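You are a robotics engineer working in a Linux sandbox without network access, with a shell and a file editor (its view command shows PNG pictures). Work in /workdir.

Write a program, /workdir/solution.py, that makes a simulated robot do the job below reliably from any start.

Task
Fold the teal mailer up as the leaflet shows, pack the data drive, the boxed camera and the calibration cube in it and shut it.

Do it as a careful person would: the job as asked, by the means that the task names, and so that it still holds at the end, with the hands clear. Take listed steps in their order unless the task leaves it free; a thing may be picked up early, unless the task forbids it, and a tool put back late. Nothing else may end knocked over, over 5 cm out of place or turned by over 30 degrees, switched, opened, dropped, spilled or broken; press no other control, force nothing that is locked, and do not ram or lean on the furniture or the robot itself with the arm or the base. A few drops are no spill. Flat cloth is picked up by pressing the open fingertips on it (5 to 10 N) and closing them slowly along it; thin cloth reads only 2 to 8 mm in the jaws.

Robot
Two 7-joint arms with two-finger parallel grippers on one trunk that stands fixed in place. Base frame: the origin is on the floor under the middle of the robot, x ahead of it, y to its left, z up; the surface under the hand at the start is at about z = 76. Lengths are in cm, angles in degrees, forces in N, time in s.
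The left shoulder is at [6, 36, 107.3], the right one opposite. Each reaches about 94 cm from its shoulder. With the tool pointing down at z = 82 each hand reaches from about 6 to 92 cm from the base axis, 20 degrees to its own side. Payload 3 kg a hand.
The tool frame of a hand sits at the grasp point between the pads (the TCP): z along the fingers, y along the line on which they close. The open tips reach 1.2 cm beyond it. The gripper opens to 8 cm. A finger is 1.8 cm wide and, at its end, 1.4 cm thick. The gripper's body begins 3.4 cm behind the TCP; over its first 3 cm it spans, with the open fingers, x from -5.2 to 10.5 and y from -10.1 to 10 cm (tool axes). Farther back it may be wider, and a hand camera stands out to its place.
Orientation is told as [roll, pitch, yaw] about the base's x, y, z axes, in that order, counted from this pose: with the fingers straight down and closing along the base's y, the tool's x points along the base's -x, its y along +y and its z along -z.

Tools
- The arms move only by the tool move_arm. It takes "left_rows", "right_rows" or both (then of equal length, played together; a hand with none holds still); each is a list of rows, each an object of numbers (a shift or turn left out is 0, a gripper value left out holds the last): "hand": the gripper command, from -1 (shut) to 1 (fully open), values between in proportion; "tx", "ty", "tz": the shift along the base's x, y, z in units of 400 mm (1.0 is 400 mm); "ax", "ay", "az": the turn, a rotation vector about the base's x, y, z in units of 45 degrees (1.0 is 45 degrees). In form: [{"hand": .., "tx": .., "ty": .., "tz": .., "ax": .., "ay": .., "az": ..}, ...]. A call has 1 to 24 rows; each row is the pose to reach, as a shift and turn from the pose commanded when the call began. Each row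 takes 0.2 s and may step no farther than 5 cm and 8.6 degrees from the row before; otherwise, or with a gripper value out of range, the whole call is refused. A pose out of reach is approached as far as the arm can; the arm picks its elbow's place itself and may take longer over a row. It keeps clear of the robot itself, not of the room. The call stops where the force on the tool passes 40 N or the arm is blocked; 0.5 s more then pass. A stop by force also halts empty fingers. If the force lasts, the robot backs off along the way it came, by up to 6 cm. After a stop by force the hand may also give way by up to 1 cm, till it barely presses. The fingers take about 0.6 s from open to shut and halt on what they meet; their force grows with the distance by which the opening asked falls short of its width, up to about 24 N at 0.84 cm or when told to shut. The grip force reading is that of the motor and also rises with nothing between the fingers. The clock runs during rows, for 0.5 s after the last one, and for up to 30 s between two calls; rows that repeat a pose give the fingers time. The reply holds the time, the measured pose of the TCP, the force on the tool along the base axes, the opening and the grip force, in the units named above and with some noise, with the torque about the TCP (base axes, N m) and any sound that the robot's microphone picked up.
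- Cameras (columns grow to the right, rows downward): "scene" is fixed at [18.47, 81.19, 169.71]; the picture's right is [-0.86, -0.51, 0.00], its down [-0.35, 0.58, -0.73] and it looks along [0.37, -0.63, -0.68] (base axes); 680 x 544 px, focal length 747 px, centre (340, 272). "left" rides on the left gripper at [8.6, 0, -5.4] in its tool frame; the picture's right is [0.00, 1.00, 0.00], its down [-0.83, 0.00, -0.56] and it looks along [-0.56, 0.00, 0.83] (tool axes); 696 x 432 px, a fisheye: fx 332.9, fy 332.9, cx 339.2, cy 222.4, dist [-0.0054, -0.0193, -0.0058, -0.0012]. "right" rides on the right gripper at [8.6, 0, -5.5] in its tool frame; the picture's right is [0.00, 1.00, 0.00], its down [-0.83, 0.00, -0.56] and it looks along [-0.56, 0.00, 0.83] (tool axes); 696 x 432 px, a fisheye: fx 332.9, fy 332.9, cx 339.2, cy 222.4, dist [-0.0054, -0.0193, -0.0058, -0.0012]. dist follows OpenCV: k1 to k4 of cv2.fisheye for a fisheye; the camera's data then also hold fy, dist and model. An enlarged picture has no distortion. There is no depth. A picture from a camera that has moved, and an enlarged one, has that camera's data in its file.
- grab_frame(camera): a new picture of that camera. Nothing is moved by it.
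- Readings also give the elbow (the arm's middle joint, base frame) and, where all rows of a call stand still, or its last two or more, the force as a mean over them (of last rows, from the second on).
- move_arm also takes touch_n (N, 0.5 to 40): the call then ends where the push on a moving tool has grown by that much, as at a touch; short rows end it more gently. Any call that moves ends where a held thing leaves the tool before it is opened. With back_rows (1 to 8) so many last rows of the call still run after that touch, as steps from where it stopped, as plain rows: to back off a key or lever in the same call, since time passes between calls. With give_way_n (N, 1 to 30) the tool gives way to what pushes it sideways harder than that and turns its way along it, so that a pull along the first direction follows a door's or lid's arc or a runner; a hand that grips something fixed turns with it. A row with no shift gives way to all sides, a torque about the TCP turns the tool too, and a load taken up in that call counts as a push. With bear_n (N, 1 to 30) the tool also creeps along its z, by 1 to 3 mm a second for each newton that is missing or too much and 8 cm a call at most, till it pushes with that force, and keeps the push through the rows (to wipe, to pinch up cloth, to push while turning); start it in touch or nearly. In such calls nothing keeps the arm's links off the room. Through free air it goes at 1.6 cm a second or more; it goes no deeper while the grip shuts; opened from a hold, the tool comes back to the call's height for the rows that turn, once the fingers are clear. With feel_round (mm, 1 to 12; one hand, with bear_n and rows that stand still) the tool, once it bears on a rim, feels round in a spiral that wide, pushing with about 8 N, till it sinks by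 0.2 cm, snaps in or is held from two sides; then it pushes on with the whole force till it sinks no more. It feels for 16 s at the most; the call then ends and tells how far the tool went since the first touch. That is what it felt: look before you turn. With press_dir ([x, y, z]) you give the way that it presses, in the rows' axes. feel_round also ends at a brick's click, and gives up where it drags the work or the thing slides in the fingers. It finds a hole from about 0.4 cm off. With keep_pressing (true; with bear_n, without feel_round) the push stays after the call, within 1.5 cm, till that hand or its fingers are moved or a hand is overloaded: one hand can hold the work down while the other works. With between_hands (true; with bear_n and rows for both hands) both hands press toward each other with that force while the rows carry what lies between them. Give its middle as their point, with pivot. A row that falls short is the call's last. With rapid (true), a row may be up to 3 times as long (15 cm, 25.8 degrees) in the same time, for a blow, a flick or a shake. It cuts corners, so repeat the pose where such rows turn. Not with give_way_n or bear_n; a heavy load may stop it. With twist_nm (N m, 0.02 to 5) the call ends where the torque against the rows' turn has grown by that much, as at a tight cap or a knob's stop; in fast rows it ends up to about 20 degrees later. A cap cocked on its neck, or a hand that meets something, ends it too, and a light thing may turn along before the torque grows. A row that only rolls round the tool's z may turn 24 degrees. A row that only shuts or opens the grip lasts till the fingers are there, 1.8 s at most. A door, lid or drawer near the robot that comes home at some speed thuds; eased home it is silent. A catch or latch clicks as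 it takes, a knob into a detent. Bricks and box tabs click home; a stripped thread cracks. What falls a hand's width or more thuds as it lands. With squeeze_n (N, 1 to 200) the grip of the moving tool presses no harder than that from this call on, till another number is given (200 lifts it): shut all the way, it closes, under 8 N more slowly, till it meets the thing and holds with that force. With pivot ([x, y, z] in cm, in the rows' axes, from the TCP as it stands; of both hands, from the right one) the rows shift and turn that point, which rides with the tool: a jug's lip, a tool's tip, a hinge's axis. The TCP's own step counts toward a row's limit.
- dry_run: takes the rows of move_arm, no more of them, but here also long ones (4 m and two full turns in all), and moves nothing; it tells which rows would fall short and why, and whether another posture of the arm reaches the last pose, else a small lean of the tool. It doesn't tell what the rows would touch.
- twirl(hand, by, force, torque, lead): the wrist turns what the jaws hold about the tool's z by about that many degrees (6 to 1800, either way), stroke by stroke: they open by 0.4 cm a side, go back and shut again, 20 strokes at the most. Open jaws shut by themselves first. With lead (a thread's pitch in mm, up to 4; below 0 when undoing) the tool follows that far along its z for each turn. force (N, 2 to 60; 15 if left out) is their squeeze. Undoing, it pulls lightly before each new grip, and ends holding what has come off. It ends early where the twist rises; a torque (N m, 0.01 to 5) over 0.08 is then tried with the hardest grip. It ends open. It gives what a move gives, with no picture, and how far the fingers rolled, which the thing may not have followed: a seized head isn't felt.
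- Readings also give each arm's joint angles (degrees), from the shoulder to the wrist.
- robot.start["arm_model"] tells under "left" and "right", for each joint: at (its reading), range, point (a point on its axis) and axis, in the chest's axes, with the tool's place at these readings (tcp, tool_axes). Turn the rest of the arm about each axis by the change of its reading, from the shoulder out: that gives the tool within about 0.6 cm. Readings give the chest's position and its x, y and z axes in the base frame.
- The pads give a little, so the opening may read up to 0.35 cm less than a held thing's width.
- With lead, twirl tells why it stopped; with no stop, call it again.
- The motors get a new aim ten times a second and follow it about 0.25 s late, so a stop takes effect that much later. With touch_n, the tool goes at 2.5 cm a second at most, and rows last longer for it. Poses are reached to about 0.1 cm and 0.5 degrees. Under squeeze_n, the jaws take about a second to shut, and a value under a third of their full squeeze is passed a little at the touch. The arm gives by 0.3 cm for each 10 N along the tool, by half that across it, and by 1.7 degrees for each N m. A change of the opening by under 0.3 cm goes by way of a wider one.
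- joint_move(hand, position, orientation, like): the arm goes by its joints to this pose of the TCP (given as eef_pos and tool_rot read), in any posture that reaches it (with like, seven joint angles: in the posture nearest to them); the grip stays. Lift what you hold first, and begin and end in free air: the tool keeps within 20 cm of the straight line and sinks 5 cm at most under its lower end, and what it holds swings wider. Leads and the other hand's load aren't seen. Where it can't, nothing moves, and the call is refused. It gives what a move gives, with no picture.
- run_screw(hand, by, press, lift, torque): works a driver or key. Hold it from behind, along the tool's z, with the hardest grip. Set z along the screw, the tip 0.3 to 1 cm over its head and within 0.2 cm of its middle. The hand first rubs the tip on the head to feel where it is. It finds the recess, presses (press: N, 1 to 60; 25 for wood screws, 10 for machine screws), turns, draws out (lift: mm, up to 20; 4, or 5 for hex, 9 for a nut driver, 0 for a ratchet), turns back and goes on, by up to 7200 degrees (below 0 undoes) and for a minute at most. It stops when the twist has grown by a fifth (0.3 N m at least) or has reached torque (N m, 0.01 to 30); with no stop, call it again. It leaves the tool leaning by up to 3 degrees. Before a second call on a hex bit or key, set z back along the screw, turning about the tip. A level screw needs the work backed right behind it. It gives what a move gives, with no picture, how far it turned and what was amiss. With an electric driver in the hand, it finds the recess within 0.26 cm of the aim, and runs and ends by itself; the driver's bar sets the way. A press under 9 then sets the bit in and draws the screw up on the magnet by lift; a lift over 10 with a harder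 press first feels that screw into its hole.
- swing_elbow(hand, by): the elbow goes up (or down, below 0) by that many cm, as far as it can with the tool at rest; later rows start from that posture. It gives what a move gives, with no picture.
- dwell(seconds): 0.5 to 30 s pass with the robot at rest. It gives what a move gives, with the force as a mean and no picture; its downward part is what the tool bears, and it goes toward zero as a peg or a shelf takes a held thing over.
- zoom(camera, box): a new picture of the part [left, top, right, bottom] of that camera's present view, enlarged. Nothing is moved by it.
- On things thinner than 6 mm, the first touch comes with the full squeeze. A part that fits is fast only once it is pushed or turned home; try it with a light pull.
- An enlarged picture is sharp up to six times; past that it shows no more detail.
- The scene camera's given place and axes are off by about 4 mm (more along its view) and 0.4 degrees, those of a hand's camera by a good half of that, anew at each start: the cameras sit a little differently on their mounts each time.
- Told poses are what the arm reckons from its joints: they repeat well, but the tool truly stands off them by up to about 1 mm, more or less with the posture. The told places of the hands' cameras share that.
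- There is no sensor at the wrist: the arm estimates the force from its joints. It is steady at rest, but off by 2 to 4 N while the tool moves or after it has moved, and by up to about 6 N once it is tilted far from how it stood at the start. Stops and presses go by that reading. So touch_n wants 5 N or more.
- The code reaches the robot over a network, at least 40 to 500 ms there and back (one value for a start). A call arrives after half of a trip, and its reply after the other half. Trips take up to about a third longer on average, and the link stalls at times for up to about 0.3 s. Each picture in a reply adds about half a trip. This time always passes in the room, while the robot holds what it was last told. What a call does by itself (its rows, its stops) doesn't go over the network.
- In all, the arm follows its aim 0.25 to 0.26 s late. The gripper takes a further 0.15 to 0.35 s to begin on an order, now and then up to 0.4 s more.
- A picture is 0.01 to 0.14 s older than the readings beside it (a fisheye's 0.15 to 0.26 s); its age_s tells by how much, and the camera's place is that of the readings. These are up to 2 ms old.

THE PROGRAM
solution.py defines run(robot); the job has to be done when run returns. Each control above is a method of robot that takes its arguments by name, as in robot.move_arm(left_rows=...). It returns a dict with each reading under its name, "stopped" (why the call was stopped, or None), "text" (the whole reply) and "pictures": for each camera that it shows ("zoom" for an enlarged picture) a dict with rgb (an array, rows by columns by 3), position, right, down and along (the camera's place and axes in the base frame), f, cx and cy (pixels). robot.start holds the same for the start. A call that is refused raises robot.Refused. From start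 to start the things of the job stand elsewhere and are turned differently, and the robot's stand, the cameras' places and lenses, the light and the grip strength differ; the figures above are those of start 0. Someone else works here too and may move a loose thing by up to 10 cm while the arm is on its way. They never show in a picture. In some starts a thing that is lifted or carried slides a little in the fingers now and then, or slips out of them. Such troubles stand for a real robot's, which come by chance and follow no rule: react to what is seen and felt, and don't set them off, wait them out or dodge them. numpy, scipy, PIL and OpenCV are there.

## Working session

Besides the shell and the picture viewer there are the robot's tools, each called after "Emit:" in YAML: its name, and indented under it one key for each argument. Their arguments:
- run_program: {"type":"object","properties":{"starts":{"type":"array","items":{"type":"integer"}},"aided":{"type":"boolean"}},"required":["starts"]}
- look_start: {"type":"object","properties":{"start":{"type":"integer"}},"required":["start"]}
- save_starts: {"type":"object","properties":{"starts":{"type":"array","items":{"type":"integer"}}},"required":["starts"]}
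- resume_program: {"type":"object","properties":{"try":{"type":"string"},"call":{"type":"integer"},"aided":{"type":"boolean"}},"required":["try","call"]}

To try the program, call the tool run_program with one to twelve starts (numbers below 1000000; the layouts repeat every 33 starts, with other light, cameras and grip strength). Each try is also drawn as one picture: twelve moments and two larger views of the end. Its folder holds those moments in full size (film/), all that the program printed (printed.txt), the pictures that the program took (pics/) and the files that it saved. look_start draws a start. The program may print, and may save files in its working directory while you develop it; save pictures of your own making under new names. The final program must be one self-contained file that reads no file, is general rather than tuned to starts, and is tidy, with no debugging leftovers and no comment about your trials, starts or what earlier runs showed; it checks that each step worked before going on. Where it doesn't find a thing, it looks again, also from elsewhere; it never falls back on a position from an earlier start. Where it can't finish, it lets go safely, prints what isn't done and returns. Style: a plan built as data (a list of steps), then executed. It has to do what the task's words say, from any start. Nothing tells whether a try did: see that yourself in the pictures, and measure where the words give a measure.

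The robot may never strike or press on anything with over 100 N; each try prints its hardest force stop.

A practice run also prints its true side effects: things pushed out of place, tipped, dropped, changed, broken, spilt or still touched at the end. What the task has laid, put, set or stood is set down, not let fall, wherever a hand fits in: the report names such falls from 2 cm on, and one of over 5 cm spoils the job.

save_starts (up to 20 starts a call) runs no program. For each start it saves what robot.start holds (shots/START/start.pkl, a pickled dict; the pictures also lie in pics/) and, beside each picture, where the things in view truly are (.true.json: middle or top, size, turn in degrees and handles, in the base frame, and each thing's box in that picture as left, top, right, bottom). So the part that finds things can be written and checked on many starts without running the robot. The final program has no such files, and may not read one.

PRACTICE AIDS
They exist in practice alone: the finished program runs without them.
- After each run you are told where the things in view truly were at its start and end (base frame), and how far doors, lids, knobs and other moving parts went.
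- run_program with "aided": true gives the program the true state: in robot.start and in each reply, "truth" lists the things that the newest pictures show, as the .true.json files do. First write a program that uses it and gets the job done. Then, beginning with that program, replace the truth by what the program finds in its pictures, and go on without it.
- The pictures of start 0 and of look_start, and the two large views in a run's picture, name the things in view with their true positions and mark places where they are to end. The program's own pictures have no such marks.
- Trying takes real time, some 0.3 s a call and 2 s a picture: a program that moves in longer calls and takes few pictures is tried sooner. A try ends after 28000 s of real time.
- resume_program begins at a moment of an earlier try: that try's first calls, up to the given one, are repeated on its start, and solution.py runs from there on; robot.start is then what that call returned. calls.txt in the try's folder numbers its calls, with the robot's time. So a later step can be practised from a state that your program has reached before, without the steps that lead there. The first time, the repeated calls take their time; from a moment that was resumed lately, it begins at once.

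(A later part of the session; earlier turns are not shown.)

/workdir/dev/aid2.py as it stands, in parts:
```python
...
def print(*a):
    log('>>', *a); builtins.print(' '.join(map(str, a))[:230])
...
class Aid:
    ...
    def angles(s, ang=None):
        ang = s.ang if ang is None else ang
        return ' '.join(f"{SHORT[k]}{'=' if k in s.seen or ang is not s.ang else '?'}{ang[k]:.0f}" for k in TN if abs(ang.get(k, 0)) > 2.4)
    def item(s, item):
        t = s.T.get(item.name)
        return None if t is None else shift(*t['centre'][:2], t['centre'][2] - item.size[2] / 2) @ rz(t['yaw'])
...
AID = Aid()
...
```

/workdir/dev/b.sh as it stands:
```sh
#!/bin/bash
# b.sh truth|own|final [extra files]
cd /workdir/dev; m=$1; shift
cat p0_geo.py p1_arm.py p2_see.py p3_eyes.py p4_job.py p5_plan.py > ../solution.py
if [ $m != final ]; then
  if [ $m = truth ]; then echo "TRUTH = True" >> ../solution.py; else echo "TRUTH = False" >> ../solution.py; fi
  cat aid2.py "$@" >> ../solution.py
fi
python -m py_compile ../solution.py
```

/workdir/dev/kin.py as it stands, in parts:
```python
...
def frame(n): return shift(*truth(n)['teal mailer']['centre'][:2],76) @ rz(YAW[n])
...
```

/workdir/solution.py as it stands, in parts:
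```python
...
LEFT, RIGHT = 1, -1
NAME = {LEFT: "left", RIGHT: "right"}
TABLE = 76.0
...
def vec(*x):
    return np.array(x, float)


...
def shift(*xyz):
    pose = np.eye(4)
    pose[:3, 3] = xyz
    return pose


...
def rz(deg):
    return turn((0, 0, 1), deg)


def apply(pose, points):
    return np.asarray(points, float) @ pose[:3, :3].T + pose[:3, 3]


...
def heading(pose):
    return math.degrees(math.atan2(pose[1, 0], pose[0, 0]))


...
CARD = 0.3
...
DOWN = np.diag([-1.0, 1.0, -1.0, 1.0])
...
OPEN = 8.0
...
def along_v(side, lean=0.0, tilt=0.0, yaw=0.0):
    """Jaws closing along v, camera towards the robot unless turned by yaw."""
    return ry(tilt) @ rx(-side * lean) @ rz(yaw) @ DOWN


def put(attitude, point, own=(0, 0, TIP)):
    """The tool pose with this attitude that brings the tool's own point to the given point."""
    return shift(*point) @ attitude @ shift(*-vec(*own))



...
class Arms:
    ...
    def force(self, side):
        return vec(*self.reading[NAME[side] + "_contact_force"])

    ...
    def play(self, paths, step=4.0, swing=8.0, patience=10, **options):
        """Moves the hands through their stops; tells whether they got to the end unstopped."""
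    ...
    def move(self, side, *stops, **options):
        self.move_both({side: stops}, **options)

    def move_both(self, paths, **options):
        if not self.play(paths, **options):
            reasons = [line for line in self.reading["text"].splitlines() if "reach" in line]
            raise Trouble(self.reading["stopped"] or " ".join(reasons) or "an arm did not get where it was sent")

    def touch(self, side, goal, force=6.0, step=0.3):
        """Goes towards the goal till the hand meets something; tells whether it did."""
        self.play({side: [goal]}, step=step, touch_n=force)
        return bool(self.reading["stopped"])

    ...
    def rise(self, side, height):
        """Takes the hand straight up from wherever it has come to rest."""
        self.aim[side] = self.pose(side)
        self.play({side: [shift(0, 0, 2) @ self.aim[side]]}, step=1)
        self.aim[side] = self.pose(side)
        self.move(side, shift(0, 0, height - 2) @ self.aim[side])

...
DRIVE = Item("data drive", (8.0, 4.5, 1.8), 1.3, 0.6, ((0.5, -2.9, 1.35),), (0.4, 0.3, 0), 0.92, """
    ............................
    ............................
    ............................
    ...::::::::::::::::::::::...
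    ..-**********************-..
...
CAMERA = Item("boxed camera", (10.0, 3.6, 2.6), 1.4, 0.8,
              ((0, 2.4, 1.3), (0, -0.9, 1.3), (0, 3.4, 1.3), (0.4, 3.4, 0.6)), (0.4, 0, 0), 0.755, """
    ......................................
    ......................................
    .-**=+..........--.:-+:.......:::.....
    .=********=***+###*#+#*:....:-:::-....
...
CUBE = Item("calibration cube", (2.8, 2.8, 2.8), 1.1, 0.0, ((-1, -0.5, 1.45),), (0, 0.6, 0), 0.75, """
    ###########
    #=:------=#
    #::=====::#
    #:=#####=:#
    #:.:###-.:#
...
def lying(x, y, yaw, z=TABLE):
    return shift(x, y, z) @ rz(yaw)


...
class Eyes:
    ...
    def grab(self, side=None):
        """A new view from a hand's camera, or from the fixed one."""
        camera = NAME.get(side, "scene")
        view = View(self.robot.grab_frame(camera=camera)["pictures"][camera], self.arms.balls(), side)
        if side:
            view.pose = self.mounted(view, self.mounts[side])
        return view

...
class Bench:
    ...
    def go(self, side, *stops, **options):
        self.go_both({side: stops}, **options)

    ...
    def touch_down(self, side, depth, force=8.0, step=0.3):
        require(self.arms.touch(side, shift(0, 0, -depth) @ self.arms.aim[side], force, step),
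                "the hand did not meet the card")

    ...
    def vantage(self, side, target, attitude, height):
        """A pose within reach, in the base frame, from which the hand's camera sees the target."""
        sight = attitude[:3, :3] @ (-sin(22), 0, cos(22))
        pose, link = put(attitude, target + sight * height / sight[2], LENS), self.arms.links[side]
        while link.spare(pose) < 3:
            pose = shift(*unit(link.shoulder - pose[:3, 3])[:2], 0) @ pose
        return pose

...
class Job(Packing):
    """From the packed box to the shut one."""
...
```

View /tmp/m.png

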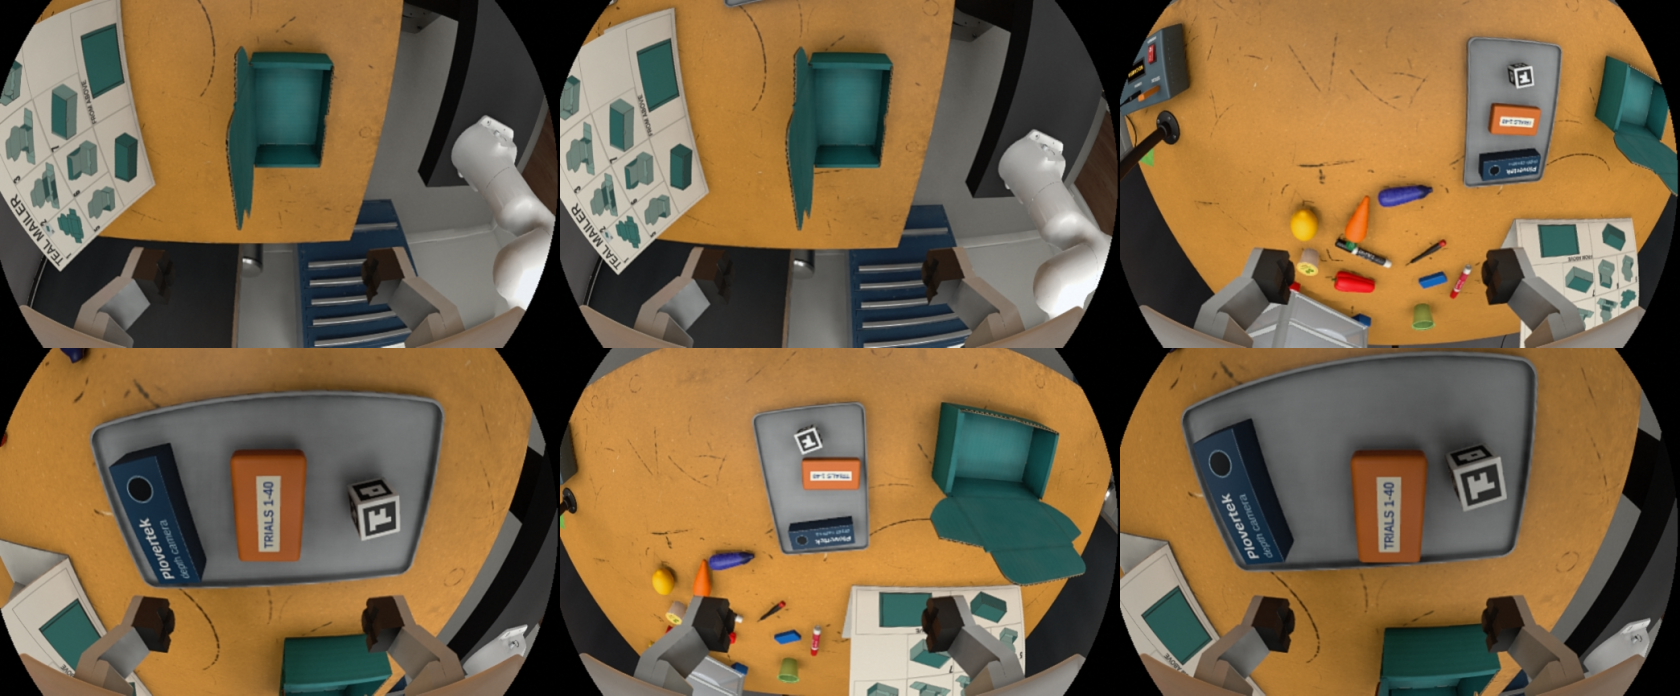

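```bash
cd /workdir/dev; export OMP_NUM_THREADS=1; cat > x_drag.py <<'E'
def real_run(robot):
    j = Job(robot); A = j.arms; AID.job = j
    def tr(n): t = AID.T[n]; return t['centre'], t['yaw'], t.get('tilt')
    if robot.start['time'] > 100:
        j.frame = lying(51, 23, 0)
        A.move(RIGHT, *[(j.vantage(RIGHT, vec(56, -2, TABLE), DOWN, 30), OPEN)] * 2); j.eyes.grab(RIGHT)
        for it, way, f in ((DRIVE, (2.5, -1), 6), (DRIVE, (-1, -2), 10), (CAMERA, (-1, -1.5), 8), (CUBE, (0, -3), 6)):
            P = AID.item(it); top = put(rz(60) @ DOWN, apply(P, (0, 0, it.size[2])))
            A.move(RIGHT, (shift(0, 0, 8) @ top, 0.0), (shift(0, 0, 8) @ top, 0.0), shift(0, 0, 0.8) @ top); a = tr(it.name)
            A.touch(RIGHT, shift(0, 0, -1) @ top, 6)
            A.play({RIGHT: [A.aim[RIGHT]] * 3 + [shift(*way, 0) @ A.aim[RIGHT]]}, step=0.4, bear_n=f, press_dir=[0, 0, -1]); F = A.force(RIGHT)
            A.rise(RIGHT, 10); j.eyes.grab(RIGHT)
            builtins.print(it.name, way, a, tr(it.name), F, tr('post tray'))
    else:
        A.move_both({side: [(put(DOWN, (44, 14 + side * 19, 108), (0, 0, 0)), OPEN)] * 3 for side in NAME}); j.eyes.grab(LEFT); j.eyes.grab()
        j.frame = AID.frame
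        for goal, f in ((lying(60, 27, 20), 10), (lying(55, 22, 0), 20)):
            spot = put(along_v(LEFT, 0), (4, 0, CARD + 0.8)); F0 = j.frame
            j.go(LEFT, shift(0, 0, 12) @ spot, spot); j.touch_down(LEFT, 2)
            at = j.at(LEFT); A.play({LEFT: [A.aim[LEFT]] * 3 + [goal @ at]}, step=0.7, swing=2, bear_n=f, press_dir=[0, 0, -1]); F = A.force(LEFT)
            A.rise(LEFT, 20); j.eyes.grab(LEFT); j.eyes.grab(); j.frame = AID.frame
            builtins.print(F0[:2, 3], heading(F0), goal[:2, 3], heading(goal), '->', AID.frame[:2, 3], heading(AID.frame), F, AID.angles())
E
cp ../solution.py final_068.py; ./b.sh own x_drag.py; sed -n 262,276p ../runs/068_start22/calls.txt | cut -c1-60 | tr '\n' ';'
```

```text
262 623.4 s move_arm;263 625.1 s move_arm;264 626.9 s move_arm;265 629.4 s move_arm;266 629.7 s grab_frame;267 630.3 s grab_frame;268 634.4 s move_arm;269 638.1 s move_arm;270 638.4 s grab_frame;271 642.5 s move_arm;272 644.7 s move_arm;273 645.1 s grab_frame;274 647.4 s move_arm;275 649.1 s move_arm;276 650.3 s move_arm;
```

Emit:
run_program:
  starts: [21]
  aided: true

```text
start 21: the program ran to its end; ended at 26 s after 17 calls; force stops 2, the hardest at 40 N; side effects: none; picture: runs/069_start21/film.png
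truly, at the start (base frame, cm): teal mailer middle [64.0, 31.9, 76.1], turned -56.0 degrees; data drive middle [62.9, -11.3, 77.3], turned -166.0 degrees; teal mailer inside top [64.3, 32.2, 76.3], turned -56.0 degrees; boxed camera middle [65.2, -18.4, 77.7], turned -159.0 degrees; calibration cube middle [60.7, -4.6, 77.8], turned -150.0 degrees; teal mailer front wall middle [56.9, 27.2, 76.1], turned to 0.0 degrees (shut 90.0, open 0.0); teal mailer left front ear middle [50.6, 36.7, 76.1], turned to -0.0 degrees (shut 90.0, open 0.0); post tray middle [62.9, -11.3, 76.6], turned -162.0 degrees; teal mailer right front ear middle [63.5, 17.7, 76.1], turned to -0.0 degrees (shut 90.0, open 0.0); teal mailer left outer wall middle [57.1, 42.1, 76.1], turned to -0.0 degrees (shut 90.0, open 0.0); teal mailer left wall top middle [55.3, 44.8, 76.1], turned to 0.0 degrees (shut 90.0, open 0.0); teal mailer right outer wall middle [70.9, 21.8, 76.1], turned to -0.0 degrees (shut 90.0, open 0.0); teal mailer left inner wall middle [53.5, 47.4, 76.1], turned to 0.0 degrees (shut 90.0, open 0.0); teal mailer back wall middle [71.1, 36.7, 76.1], turned to -0.0 degrees (shut 90.0, open 0.0); teal mailer right wall top middle [72.7, 19.1, 76.1], turned to 0.0 degrees (shut 90.0, open 0.0); teal mailer left back ear middle [64.5, 46.2, 76.1], turned to 0.0 degrees (shut 90.0, open 0.0)
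truly, at the end (base frame, cm): teal mailer middle [62.3, 29.5, 76.1], turned -60.0 degrees; data drive middle [62.9, -11.3, 77.3], turned -166.0 degrees; teal mailer inside top [62.6, 29.7, 76.3], turned -60.0 degrees; boxed camera middle [65.2, -18.4, 77.7], turned -159.0 degrees; calibration cube middle [60.7, -4.6, 77.8], turned -150.0 degrees; teal mailer back wall middle [69.7, 33.8, 76.2], turned to 0.0 degrees (shut 90.0, open 0.0); teal mailer front wall middle [54.9, 25.2, 76.2], turned to 0.2 degrees (shut 90.0, open 0.0); teal mailer right outer wall middle [68.4, 18.9, 76.2], turned to 0.0 degrees (shut 90.0, open 0.0); teal mailer right back ear middle [75.3, 23.7, 76.2], turned to 0.0 degrees (shut 90.0, open 0.0); teal mailer left outer wall middle [56.2, 40.1, 76.2], turned to 0.1 degrees (shut 90.0, open 0.0); teal mailer left back ear middle [63.9, 43.6, 76.2], turned to 0.1 degrees (shut 90.0, open 0.0); teal mailer lid middle [77.0, 37.9, 76.2], turned to -0.0 degrees (shut 90.0, open 0.0); teal mailer right wall top middle [70.0, 16.1, 76.2], turned to -0.0 degrees (shut 90.0, open 0.0); teal mailer right front ear middle [60.7, 15.3, 76.2], turned to 0.0 degrees (shut 90.0, open 0.0); teal mailer left wall top middle [54.6, 42.9, 76.2], turned to -0.0 degrees (shut 90.0, open 0.0); teal mailer left front ear middle [49.3, 35.2, 76.2], turned to 0.1 degrees (shut 90.0, open 0.0)
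truly, parts that move: teal mailer front wall turns from 90 (shut) to 0 (open) degrees: 0 at the start, 0 to 0.2 on the way, 0.2 at the end; teal mailer left front ear turns from 90 (shut) to 0 (open) degrees: -0 at the start, -0 to 0.1 on the way, 0.1 at the end; teal mailer right front ear turns from 90 (shut) to 0 (open) degrees: -0 at the start, -0 to -0 on the way, 0 at the end; teal mailer left outer wall turns from 90 (shut) to 0 (open) degrees: -0 at the start, -0 to 0.1 on the way, 0.1 at the end; teal mailer left wall top turns from 90 (shut) to 0 (open) degrees: 0 at the start, 0 to 0 on the way, -0 at the end; teal mailer right outer wall turns from 90 (shut) to 0 (open) degrees: -0 at the start, -0 to 0.1 on the way, 0 at the end; teal mailer left inner wall turns from 90 (shut) to 0 (open) degrees: 0 at the start, 0 to 0 on the way, 0 at the end; teal mailer back wall turns from 90 (shut) to 0 (open) degrees: -0 at the start, -0 to -0 on the way, 0 at the end
[63.99 31.95] 34.048501785819575 [60. 27.] 19.999999999999996 -> [63.91 31.66] 33.88191028763942 [-0.3  1.1  1.2] 
[63.91 31.66] 33.88191028763942 [55. 22.] 0.0 -> [62.3  29.48] 30.0708299714313 [0.8 1.9 1.4]
```

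Emit:
resume_program:
  try: "068_start22"
  call: 275
  aided: true

```text
start 22: the program ran to its end; ended at 691 s after 26 calls; force stops 0; side effects: none; picture: runs/070_start22/film.png
truly, at the start (base frame, cm): teal mailer middle [45.3, 26.3, 76.1], turned -105.0 degrees; data drive middle [58.6, -3.6, 77.3], turned -89.0 degrees; teal mailer inside top [45.7, 26.2, 76.3], turned -105.0 degrees; boxed camera middle [66.1, -3.0, 77.7], turned -82.0 degrees; calibration cube middle [51.6, -4.2, 77.8], turned -73.0 degrees; teal mailer left outer wall middle [48.6, 38.1, 76.1], turned to -0.0 degrees (shut 90.0, open 0.0); teal mailer front wall middle [37.1, 28.5, 76.1], turned to 0.0 degrees (shut 90.0, open 0.0); teal mailer left front ear middle [40.3, 39.6, 76.1], turned to -0.0 degrees (shut 90.0, open 0.0); teal mailer left wall top middle [49.5, 41.2, 76.1], turned to 0.0 degrees (shut 90.0, open 0.0); teal mailer left back ear middle [56.5, 35.1, 76.1], turned to 0.0 degrees (shut 90.0, open 0.0); teal mailer back wall middle [53.6, 24.0, 76.1], turned to -0.0 degrees (shut 90.0, open 0.0); teal mailer left inner wall middle [50.3, 44.3, 76.1], turned to 0.0 degrees (shut 90.0, open 0.0); toy eggplant middle [72.2, -19.7, 77.6], turned -81.0 degrees; post tray middle [58.6, -3.6, 76.6], turned -85.0 degrees; teal mailer right outer wall middle [42.1, 14.5, 76.1], turned to -0.0 degrees (shut 90.0, open 0.0); teal mailer right front ear middle [34.2, 17.4, 76.1], turned to -0.0 degrees (shut 90.0, open 0.0)
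truly, at the end (base frame, cm): teal mailer middle [51.0, 22.9, 76.1], turned -90.0 degrees; data drive middle [57.9, -4.4, 77.3], turned -90.0 degrees; teal mailer inside top [51.4, 22.9, 76.3], turned -90.0 degrees; boxed camera middle [65.2, -4.5, 77.7], turned -82.0 degrees; calibration cube middle [51.2, -7.2, 77.8], turned -70.0 degrees; post tray middle [58.6, -3.6, 76.6], turned -85.0 degrees; teal mailer right lid wing middle [57.2, 12.6, 87.5], turned to 0.0 degrees (shut 90.0, open 0.0); teal mailer left lid wing middle [57.2, 33.2, 87.5], turned to 0.7 degrees (shut 90.0, open 0.0); teal mailer right wall top middle [51.0, 13.9, 82.0], turned to 75.2 degrees (shut 90.0, open 0.0); teal mailer right outer wall middle [51.0, 13.6, 79.1], turned to 89.7 degrees (shut 90.0, open 0.0); teal mailer right back ear middle [54.3, 13.9, 79.1], turned to 89.5 degrees (shut 90.0, open 0.0); teal mailer right inner wall middle [51.0, 14.3, 79.3], turned to 103.9 degrees (shut 90.0, open 0.0); teal mailer right front ear middle [47.8, 13.9, 79.0], turned to 89.5 degrees (shut 90.0, open 0.0); teal mailer left wall top middle [51.0, 31.9, 82.0], turned to 82.5 degrees (shut 90.0, open 0.0); teal mailer left outer wall middle [51.0, 32.3, 79.1], turned to 89.5 degrees (shut 90.0, open 0.0); teal mailer left front ear middle [47.8, 31.9, 79.0], turned to 89.5 degrees (shut 90.0, open 0.0)
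truly, parts that move: teal mailer left outer wall turns from 90 (shut) to 0 (open) degrees: -0 at the start, -0 to 90.5 on the way, 89.5 at the end; teal mailer front wall turns from 90 (shut) to 0 (open) degrees: 0 at the start, 0 to 145.5 on the way, 88.8 at the end; teal mailer left front ear turns from 90 (shut) to 0 (open) degrees: -0 at the start, -20.6 to 155.9 on the way, 89.5 at the end; teal mailer left wall top turns from 90 (shut) to 0 (open) degrees: 0 at the start, -0.4 to 82.5 on the way, 82.5 at the end; teal mailer left back ear turns from 90 (shut) to 0 (open) degrees: 0 at the start, -11.1 to 162.3 on the way, 89.5 at the end; teal mailer back wall turns from 90 (shut) to 0 (open) degrees: -0 at the start, -0 to 146.6 on the way, 85.7 at the end; teal mailer left inner wall turns from 90 (shut) to 0 (open) degrees: 0 at the start, 0 to 108.3 on the way, 96.7 at the end; teal mailer right outer wall turns from 90 (shut) to 0 (open) degrees: -0 at the start, -0 to 90.5 on the way, 89.7 at the end
data drive (2.5, -1) ([56.3, -1.5, 77.3], -90.0, 0) ([58.8, -2.4, 77.3], -90.0, 0) [-1.9  2.8  7. ] ([58.6, -3.6, 76.6], -85.0, 0)
data drive (-1, -2) ([58.8, -2.4, 77.3], -90.0, 0) ([57.8, -4.4, 77.3], -90.0, 0) [4.  4.  7.8] ([58.6, -3.6, 76.6], -85.0, 0)
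boxed camera (-1, -1.5) ([66.1, -3.0, 77.7], -82.0, 0) ([65.2, -4.5, 77.7], -82.0, 0) [4.3 3.  7.9] ([58.6, -3.6, 76.6], -85.0, 0)
calibration cube (0, -3) ([51.1, -4.2, 77.8], -70.0, 0) ([51.2, -7.2, 77.8], -70.0, 0) [0.9 2.6 6.8] ([58.6, -3.6, 76.6], -85.0, 0)
```

```bash
cd /workdir/dev; cat b.sh; wc -l p*.py; cat p3_eyes.py
```

```text
#!/bin/bash
# b.sh truth|own|final [extra files]
cd /workdir/dev; m=$1; shift
cat p0_geo.py p1_arm.py p2_see.py p3_eyes.py p4_job.py p5_plan.py > ../solution.py
if [ $m != final ]; then
  if [ $m = truth ]; then echo "TRUTH = True" >> ../solution.py; else echo "TRUTH = False" >> ../solution.py; fi
  cat aid2.py "$@" >> ../solution.py
fi
python -m py_compile ../solution.py
  171 p0_geo.py
  224 p1_arm.py
  179 p2_see.py
  365 p3_eyes.py
  713 p4_job.py
   69 p5_plan.py
 1721 total


CREASES = [name for name in PANELS if name != "base"]
LEAST = dict.fromkeys(("lid", ("outer", LEFT), ("outer", RIGHT)), -1)      # creases that are never bent backward
ANYWHERE = (57, 14, 0), (9, 11, 17)        # the middle and the steps to each side of a search of the whole table
TRAY_FLOOR = TABLE + 0.38
CELL = 0.25
ON_TABLE = (0.15, 0, 0, 0, 0, 0), (0, 0.15, 0, 0, 0, 0), (0, 0, 0, 0, 0, 2)      # ways for an item to move
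IN_JAWS = (0.15, 0, 0, 0, 0, 0), (0, 0, 0.15, 0, 0, 0), (0, 0, 0, 0, 2, 0)


def cells(counts, cell, height):
    """The middles of so many cells, round about the origin."""
    middles = (np.indices(counts).transpose(1, 2, 0) - (np.array(counts) - 1) / 2) * cell
    return np.dstack([middles, np.full(counts, height)])


def drawn(drawing):
    """Shades from a drawing with one letter to a cell, darkest to lightest."""
    return np.transpose([[".:-=+*#".index(letter) for letter in row] for row in drawing.split()][::-1])


class Print:
    """What is printed on a top face, in shades on a grid of cells."""

    def __init__(self, shades, cell, height, part=slice(None)):
        self.cell, self.height = cell, height
        self.points, shades = cells(shades.shape, cell, height)[part], shades[part]
        waves = [[unit(np.cos(np.pi * k * (np.arange(n) + 0.5) / n)) for k in range(1 + int(n * cell / 2.5))]
                 for n in shades.shape]
        self.sheens = np.float32([np.outer(a, b) for a in waves[0] for b in waves[1]])
        shades = shades - np.tensordot(np.tensordot(self.sheens, shades), self.sheens, 1)
        self.shades = np.float32(shades / np.linalg.norm(shades))

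    def likeness(self, patch):
        """The correlation with each window of a patch of cells, smooth changes of brightness left aside."""
        def fit(layer, pattern):
            return cv2.matchTemplate(layer, pattern, cv2.TM_CCORR)

        patch = np.float32(patch - patch.mean())
        rest = fit(patch ** 2 + 2e-4, np.ones_like(self.shades)) - sum(fit(patch, sheen) ** 2 for sheen in self.sheens)
        return fit(patch, self.shades) / np.sqrt(np.maximum(rest, 1e-2))

    def align(self, view, pose, freedoms, counts=None):
        """Moves the thing in the given ways till the print agrees best with the picture; tells how well it does."""
        layer, count = view.whiteness(apply(pose, (0, 0, self.height)), self.cell), len(freedoms)

        def moved(x):
            change = x @ np.array(freedoms)
            return pose @ shift(*change[:3]) @ turn(change[3:], 1, vec(0, 0, self.height))

        def unlike(x):
            return 0.001 * x @ x - self.likeness(view.patch(layer, apply(moved(x), self.points))).item()

        start = min(grid([0] * count, [1.5] * count, counts or [0] * count), key=unlike)
        best = optimize.minimize(unlike, start, method="Nelder-Mead", options=dict(
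            initial_simplex=start + np.eye(count + 1, count), xatol=0.03, fatol=1e-3))
        return 0.001 * best.x @ best.x - best.fun, moved(best.x)


# depth, behind: where the fingertips grip an item, from the middle of its top; route: its underside's way in the box,
# on which the camera nudges the drive aside; leeway: how far to shift that way if it is blocked;
# like: the correlation that its print has with a picture of it at the least.
Item = namedtuple("Item", "name size depth behind route leeway like drawing")
DRIVE = Item("data drive", (8.0, 4.5, 1.8), 1.3, 0.6, ((0.5, -2.9, 1.35),), (0.4, 0.3, 0), 0.92, """
    ............................
    ............................
    ............................
    ...::::::::::::::::::::::...
    ..-**********************-..
    ..=######################=..
    ..=#********************#=..
    ..=#********************#=..
    ..=######################=..
    ..-**********************-..
    ...::::::::::::::::::::::...
    ............................
    ............................
    ............................""")
CAMERA = Item("boxed camera", (10.0, 3.6, 2.6), 1.4, 0.8,
              ((0, 2.4, 1.3), (0, -0.9, 1.3), (0, 3.4, 1.3), (0.4, 3.4, 0.6)), (0.4, 0, 0), 0.755, """
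    ......................................
    ......................................
    .-**=+..........--.:-+:.......:::.....
    .=********=***+###*#+#*:....:-:::-....
    .=#+=##-#*#*#**++*#**#*.....-.....-...
    .-=..++*=-*:**===***=++:...::.....:...
    ...........................:.......:..
    ...........................::.....:...
    ..-:...:-....:.::.::::......-.....-...
    .--+====--.--=======-=......:--:--:...
    .:---=--::.--=-::----=:.......:::.....
    .....:................................
    ......................................""")
CUBE = Item("calibration cube", (2.8, 2.8, 2.8), 1.1, 0.0, ((-1, -0.5, 1.45),), (0, 0.6, 0), 0.75, """
    ###########
    #=:------=#
    #::=====::#
    #:=#####=:#
    #:.:###-.:#
    #:..###+-:#
    #:..####=:#
    #:..#+:..:#
    #:..=-...:#
    #=:::::::=#
    ###########""")


def lying(x, y, yaw, z=TABLE):
    return shift(x, y, z) @ rz(yaw)


def carried_by(name):
    """The panel and all panels that hang on it."""
    return [name] + [panel for child in CREASES if PANELS[child][0] == name for panel in carried_by(child)]


def bent_to(bend, name, angle):
    """These creases with one of them changed; a side wall is upright only when it is doubled over."""
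    bend = {**bend, name: angle}
    if name[0] == "outer":
        bend["top", name[1]] = np.interp(angle, (30, 45, 80), (0, 42, 86))
        bend["inner", name[1]] = np.interp(angle, (30, 45, 80), (0, 45, 94))
    return bend


def softened(misses, scale):
    """Misses, with those far beyond the scale counting for little."""
    return np.sign(misses) * scale * np.sqrt(np.log1p((misses / scale) ** 2))


def spread(points, places):
    """The points, in base axes, at each of the places (x, y, yaw) on the table."""
    turned = (points[:, 0] + 1j * points[:, 1]) * np.exp(1j * np.radians(places[:, 2:]))
    return np.stack([turned.real + places[:, :1], turned.imag + places[:, 1:2],
                     np.broadcast_to(points[:, 2] + TABLE, turned.shape)], -1)


def grid(middle, steps, counts):
    axes = [m + step * np.arange(-count, count + 1) for m, step, count in zip(middle, steps, counts)]
    return np.stack(np.meshgrid(*axes, indexing="ij"), -1).reshape(-1, len(axes))


class Eyes:
    """Finds things by fitting their models to the pictures."""

    def __init__(self, robot, arms):
        self.robot, self.arms = robot, arms
        self.mounts = {side: np.zeros(6) for side in NAME}

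    @staticmethod
    def mounted(view, mount):
        return view.told @ shift(*mount[:3]) @ turn(mount[3:], 1)

    def grab(self, side=None):
        """A new view from a hand's camera, or from the fixed one."""
        camera = NAME.get(side, "scene")
        view = View(self.robot.grab_frame(camera=camera)["pictures"][camera], self.arms.balls(), side)
        if side:
            view.pose = self.mounted(view, self.mounts[side])
        return view

    @staticmethod
    def outlines(views, parts, names, reach):
        return [Outline(view, parts, names, view.signal, view.teal, reach) for view in views]

    def support(self, views, frame, bend, names=PANELS):
        """The share of the model's outline that lies on edges in the pictures."""
        found = np.concatenate([o.support() for o in self.outlines(views, mailer_parts(frame, bend), names, 3)])
        return found.sum() / (len(found) + 10)

    @staticmethod
    def search(views, bend, middle, counts):
        """The place, round about the given one, at which the mailer covers the most teal."""
        points = np.vstack([apply(pose, solid.inside) for pose, solid in mailer_parts(np.eye(4), bend).values()])
        for steps in ((3, 3, 10), (1, 1, 3), (0.4, 0.4, 1)):
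            places, counts = grid(middle, steps, counts), (3, 3, 4)
            spots = spread(points, places)
            middle = places[sum(view.read(view.mailer, spots).sum(1) for view in views).argmax()]
        return lying(*middle)

    def fit(self, views, frame, bend, creases, names=PANELS, reaches=(8, 4, 2.5)):
        """Refines the mailer's place and these creases till the outline of the named panels lies on the edges."""
        def state(x):
            changed = {name: max(bend[name] + d, LEAST.get(name, -90)) for name, d in zip(creases, x[3:])}
            return frame @ lying(*x[:3], 0), {**bend, **changed}

        def misses(x):
            parts = mailer_parts(*state(x))
            return np.concatenate([o.misses(parts, o.view.pose) for o in outlines] + [x[:3], x[3:] / 6])

        x = np.zeros(3 + len(creases))
        for reach in reaches:
            outlines = self.outlines(views, mailer_parts(*state(x)), names, reach)
            x = optimize.least_squares(misses, x, loss="cauchy", f_scale=reach / 4, max_nfev=8).x
        return state(x)

    def merit(self, views, frame, bend, names):
        """How well the mailer in this state covers the teal, and the named panels lie on edges."""
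        parts = mailer_parts(frame, bend)
        cover = sum(cv2.sumElems(view.mailer * view.silhouette(parts))[0] for view in views)
        return cover / 25 + sum((o.found * np.exp(-(o.offset / 2.5) ** 2) - 0.4).sum()
                                for o in self.outlines(views, parts, names, 4))

    def scan(self, views, frame, bend, name):
        """Sets one crease to about the expected angle, unless another agrees clearly better with the pictures."""
        def best(angles):
            return max((self.merit(views, frame, bent_to(bend, name, angle), carried_by(name))
                        - min(12, 0.1 * (angle - bend[name]) ** 2), angle) for angle in angles)

        near = np.arange(-3, 3.1)
        return bent_to(bend, name, max(best(bend[name] + near), best(best(np.arange(-16, 125, 4.0))[1] + near))[1])

    def settle(self, views, frame, bend, creases):
        """The mailer's state, from a fair guess of its place; the listed creases may be at any angle."""
        moved = {panel for name in creases for panel in carried_by(name)}
        frame, _ = self.fit(views, frame, bend, [], [name for name in PANELS if name not in moved], (14, 8, 4))
        loose = list(dict.fromkeys([*creases, "back", "front"]))
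        for name in loose:
            bend = self.scan(views, frame, bend, name)
        loose += [name for name in ("lid", ("outer", LEFT), ("outer", RIGHT)) if name not in loose]
        return self.fit(views, frame, bend, loose, reaches=(6, 4, 3, 2.5))

    def measure(self, views, frame, bend, creases):
        """The mailer's place and creases, or None if no state of it agrees with the pictures."""
        states = [self.settle(views, frame, bend, creases)]
        for guess in range(4):
            if self.support(views, *states[-1]) > 0.7:
                break
            start = states[-1] if guess % 2 else (frame, bend)
            if guess != 1:
                start = self.search(views, start[1], (*frame[:2, 3], heading(frame)), (6, 6, 5)), start[1]
            states.append(self.settle(views, *start, creases))
        best = max(states, key=lambda state: self.merit(views, *state, PANELS))
        return best if self.support(views, *best) > 0.5 else None

    @staticmethod
    def confirms(view, frame, bend):
        """Whether the mailer covers clearly less teal at no place round about than where it is believed to be."""
        def cover(place):
            return cv2.sumElems(view.mailer * view.silhouette(mailer_parts(place, bend)))[0]

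        near = max(cover(frame @ shift(*way, 0)) for way in grid((0, 0), (0.5, 0.5), (1, 1)))
        far = max(cover(frame @ shift(*way, 0)) for way in grid((0, 0), (1.6, 1.6), (1, 1)) if way.any())
        return near > max(far, 0)

    @staticmethod
    def find(view, item, near, reach):
        """The pose of the middle of the item's underside, if it is seen within reach of this point."""
        layer, face = view.whiteness(vec(*near, TABLE), CELL), Print(drawn(item.drawing), CELL, item.size[2])
        area, matches = cells(tuple(np.add(face.shades.shape, 2 * round(reach / CELL))), CELL, face.height), []
        for yaw in range(0, 360, 5):
            pose = lying(*near, yaw, TRAY_FLOOR)
            likeness = face.likeness(view.patch(layer, apply(pose, area)))
            best = np.unravel_index(likeness.argmax(), likeness.shape)
            matches.append((likeness[best], pose @ shift(*(np.multiply(best, CELL) - reach), 0)))
        poses = []
        for _, pose in sorted(matches, key=lambda match: -match[0])[:4]:
            if view.read(view.wood, apply(pose, grid((0, 0, 0), np.add(item.size, 2) / 2, (1, 1, 0)))).mean() > 0.6:
                pose[2, 3] = TABLE
            poses.append(face.align(view, pose, ON_TABLE))
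        likeness, pose = max(poses, key=lambda match: match[0])
        return pose if likeness > item.like else None

    @staticmethod
    def gripped(view, item, pose):
        """Whether the item is between the jaws in about this pose."""
        shades = drawn(item.drawing)
        part = view.frames(apply(pose, cells(shades.shape, CELL, item.size[2])), 8).all(1)
        likeness, seen = Print(shades, CELL, item.size[2], part).align(view, pose, ON_TABLE, (3, 3, 0))
        return likeness > 0.5 and np.linalg.norm((seen - pose)[:3, 3]) < 1

    @staticmethod
    def learn(view, item, pose):
        """The item's print as this view shows it."""
        points = apply(pose, cells([round((length - 1) / 0.15) for length in item.size[:2]], 0.15, item.size[2]))
        layer = view.whiteness(apply(pose, (0, 0, item.size[2])), 0.15)
        return Print(view.patch(layer, points), 0.15, item.size[2], view.frames(points, 4).all(1))

    @staticmethod
    def held(view, face, pose):
        """The pose of a thing with this print that may have slid in the jaws."""
        likeness, pose = face.align(view, pose, IN_JAWS, (6, 5, 3))
        return pose if likeness > 0.62 else None

    def calibrate(self, views, frame):
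        """Finds how the hands' cameras really sit, from views of the flat blank; tells where that lies."""
        def poses(x):
            return [self.mounted(view, x[3:9] if view.side == LEFT else x[9:]) for view in views]

        def misses(x):
            parts = mailer_parts(frame @ lying(*x[:3], 0), {})
            off = np.concatenate([o.misses(parts, pose) for o, pose in zip(outlines, poses(x))])
            return np.r_[softened(off, reach / 4), x[3:] * np.tile((5, 5, 5, 12, 12, 12), 2)]

        x = np.zeros(15)
        for reach in (10, 5, 3, 2.5):
            for view, pose in zip(views, poses(x)):
                view.pose = pose
            outlines = self.outlines(views, mailer_parts(frame @ lying(*x[:3], 0), {}), PANELS, reach)
            x = optimize.least_squares(misses, x, max_nfev=10).x
        self.mounts = {LEFT: x[3:9], RIGHT: x[9:]}
        return frame @ lying(*x[:3], 0)


class TableMap:
    """Where the table is and where it is bare, the mailer's own place counting as bare."""

    CELL, CORNER, SHAPE = 0.5, vec(15, -70), (210, 290)

    def __init__(self, views, frame):
        spots = np.dstack([np.indices(self.SHAPE).transpose(1, 2, 0) * self.CELL + self.CORNER,
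                           np.full(self.SHAPE, TABLE)])
        wood = np.any([view.read(view.wood, spots) > 0.5 for view in views], 0)
        blank = np.zeros(self.SHAPE, np.uint8)
        for _, _, _, outline in PANELS.values():
            corners = (apply(frame, [(*corner, 0) for corner in outline])[:, :2] - self.CORNER) / self.CELL
            cv2.fillPoly(blank, [corners[:, ::-1].round().astype(np.int32)], 1)
        blank = ndimage.binary_dilation(blank)
        labels, _ = ndimage.label(ndimage.binary_opening(ndimage.binary_closing(wood | blank), iterations=2))
        bare = labels == np.bincount(labels[blank & (labels > 0)]).argmax()
        table = np.zeros(self.SHAPE, np.uint8)
        top = ndimage.binary_opening(bare & wood & ~ndimage.binary_dilation(blank), iterations=2)
        cv2.fillPoly(table, [cv2.convexHull(np.argwhere(top)[:, ::-1].astype(np.int32))], 1)
        self.inward = ndimage.distance_transform_edt(table) * self.CELL
        self.room = ndimage.distance_transform_edt(bare | (self.inward < 1.6)) * self.CELL

    def read(self, layer, points):
        return ndimage.map_coordinates(layer, np.moveaxis((points[..., :2] - self.CORNER) / self.CELL, -1, 0), order=1)

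    def best_place(self, frame, needs):
        """The handiest place that meets these needs and that the mailer can be slid to."""
        now = vec(*frame[:2, 3], heading(frame))
        places = np.vstack([now, grid((53, 16, 0), (1, 1, 4), (14, 18, 5))])
        points, needed = needs.room * (1, 1, 0), needs.room[:, 2]
        cost = (((places - (53, 9, 0)) / (5, 8, 6)) ** 2).sum(1)
        cost += 40 * np.maximum(0, 0.8 - self.read(self.inward, spread(needs.feet, places)).min(1)) ** 2
        cost += 10 * np.maximum(0, needed - self.read(self.room, spread(points, places))).max(1) ** 2
        for side, point, distance in needs.reach:
            out = spread(np.array([point]), places)[:, 0, :2] - (SHOULDER[0], side * SHOULDER[1])
            cost += 4 * np.maximum(0, np.linalg.norm(out, axis=1) - distance) ** 2
        on_way = np.minimum(np.minimum(needed, 1.3), self.read(self.room, spread(points, now[None])))
        pinch, lack = vec(-HINGE_U, 0, 0)[None], 0
        for k in np.arange(1, 8) / 8:
            between = now + k * (places - now)
            between[:, :2] += (k * spread(pinch, places) + (1 - k) * spread(pinch, now[None])
                               - spread(pinch, between))[:, 0, :2]
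            lack = np.maximum(lack, (on_way - self.read(self.room, spread(points, between))).max(1))
        cost += 15 * lack ** 2
        cost[0] -= 1
        return lying(*places[cost.argmin()])


# What a place has to offer: points (u, v, radius) with bare table round them, points that must be on the table,
# and points with the farthest that they may be from a shoulder.
Needs = namedtuple("Needs", "room feet reach")
SHOULDER = 6, 36
WING_ROOM = [(6.4, s * 13.0, 7.0) for s in NAME]
LID_ROOM = [(u, s * v, room) for u, v, room in ((25.5, 3, 4.0), (25, 6, 2.0)) for s in NAME]
FLAT_ROOM = [(u, v, 1.8) for name in PANELS if name not in carried_by("lid")
             for u, v, _ in (*SLABS[name].corners[::2], *SLABS[name].points[::10])]
BLANK = Needs(np.array(FLAT_ROOM + LID_ROOM + WING_ROOM), np.array([(u, v, 0) for u in (-5.8, 5.8) for v in (-20, 20)]),
              [(LEFT, (22.2, 3, 0), 78.0)])
BOX = Needs(np.array([(u, v, 7.0) for u in (-3, 0, 5.7) for v in (-9.5, 9.5)] + WING_ROOM),
            np.array([(u, v, 0) for u in (-5.0, 5.8) for v in (-9.5, 9.5)]), [(RIGHT, (0, 3.4, 0), 79.0)])
```

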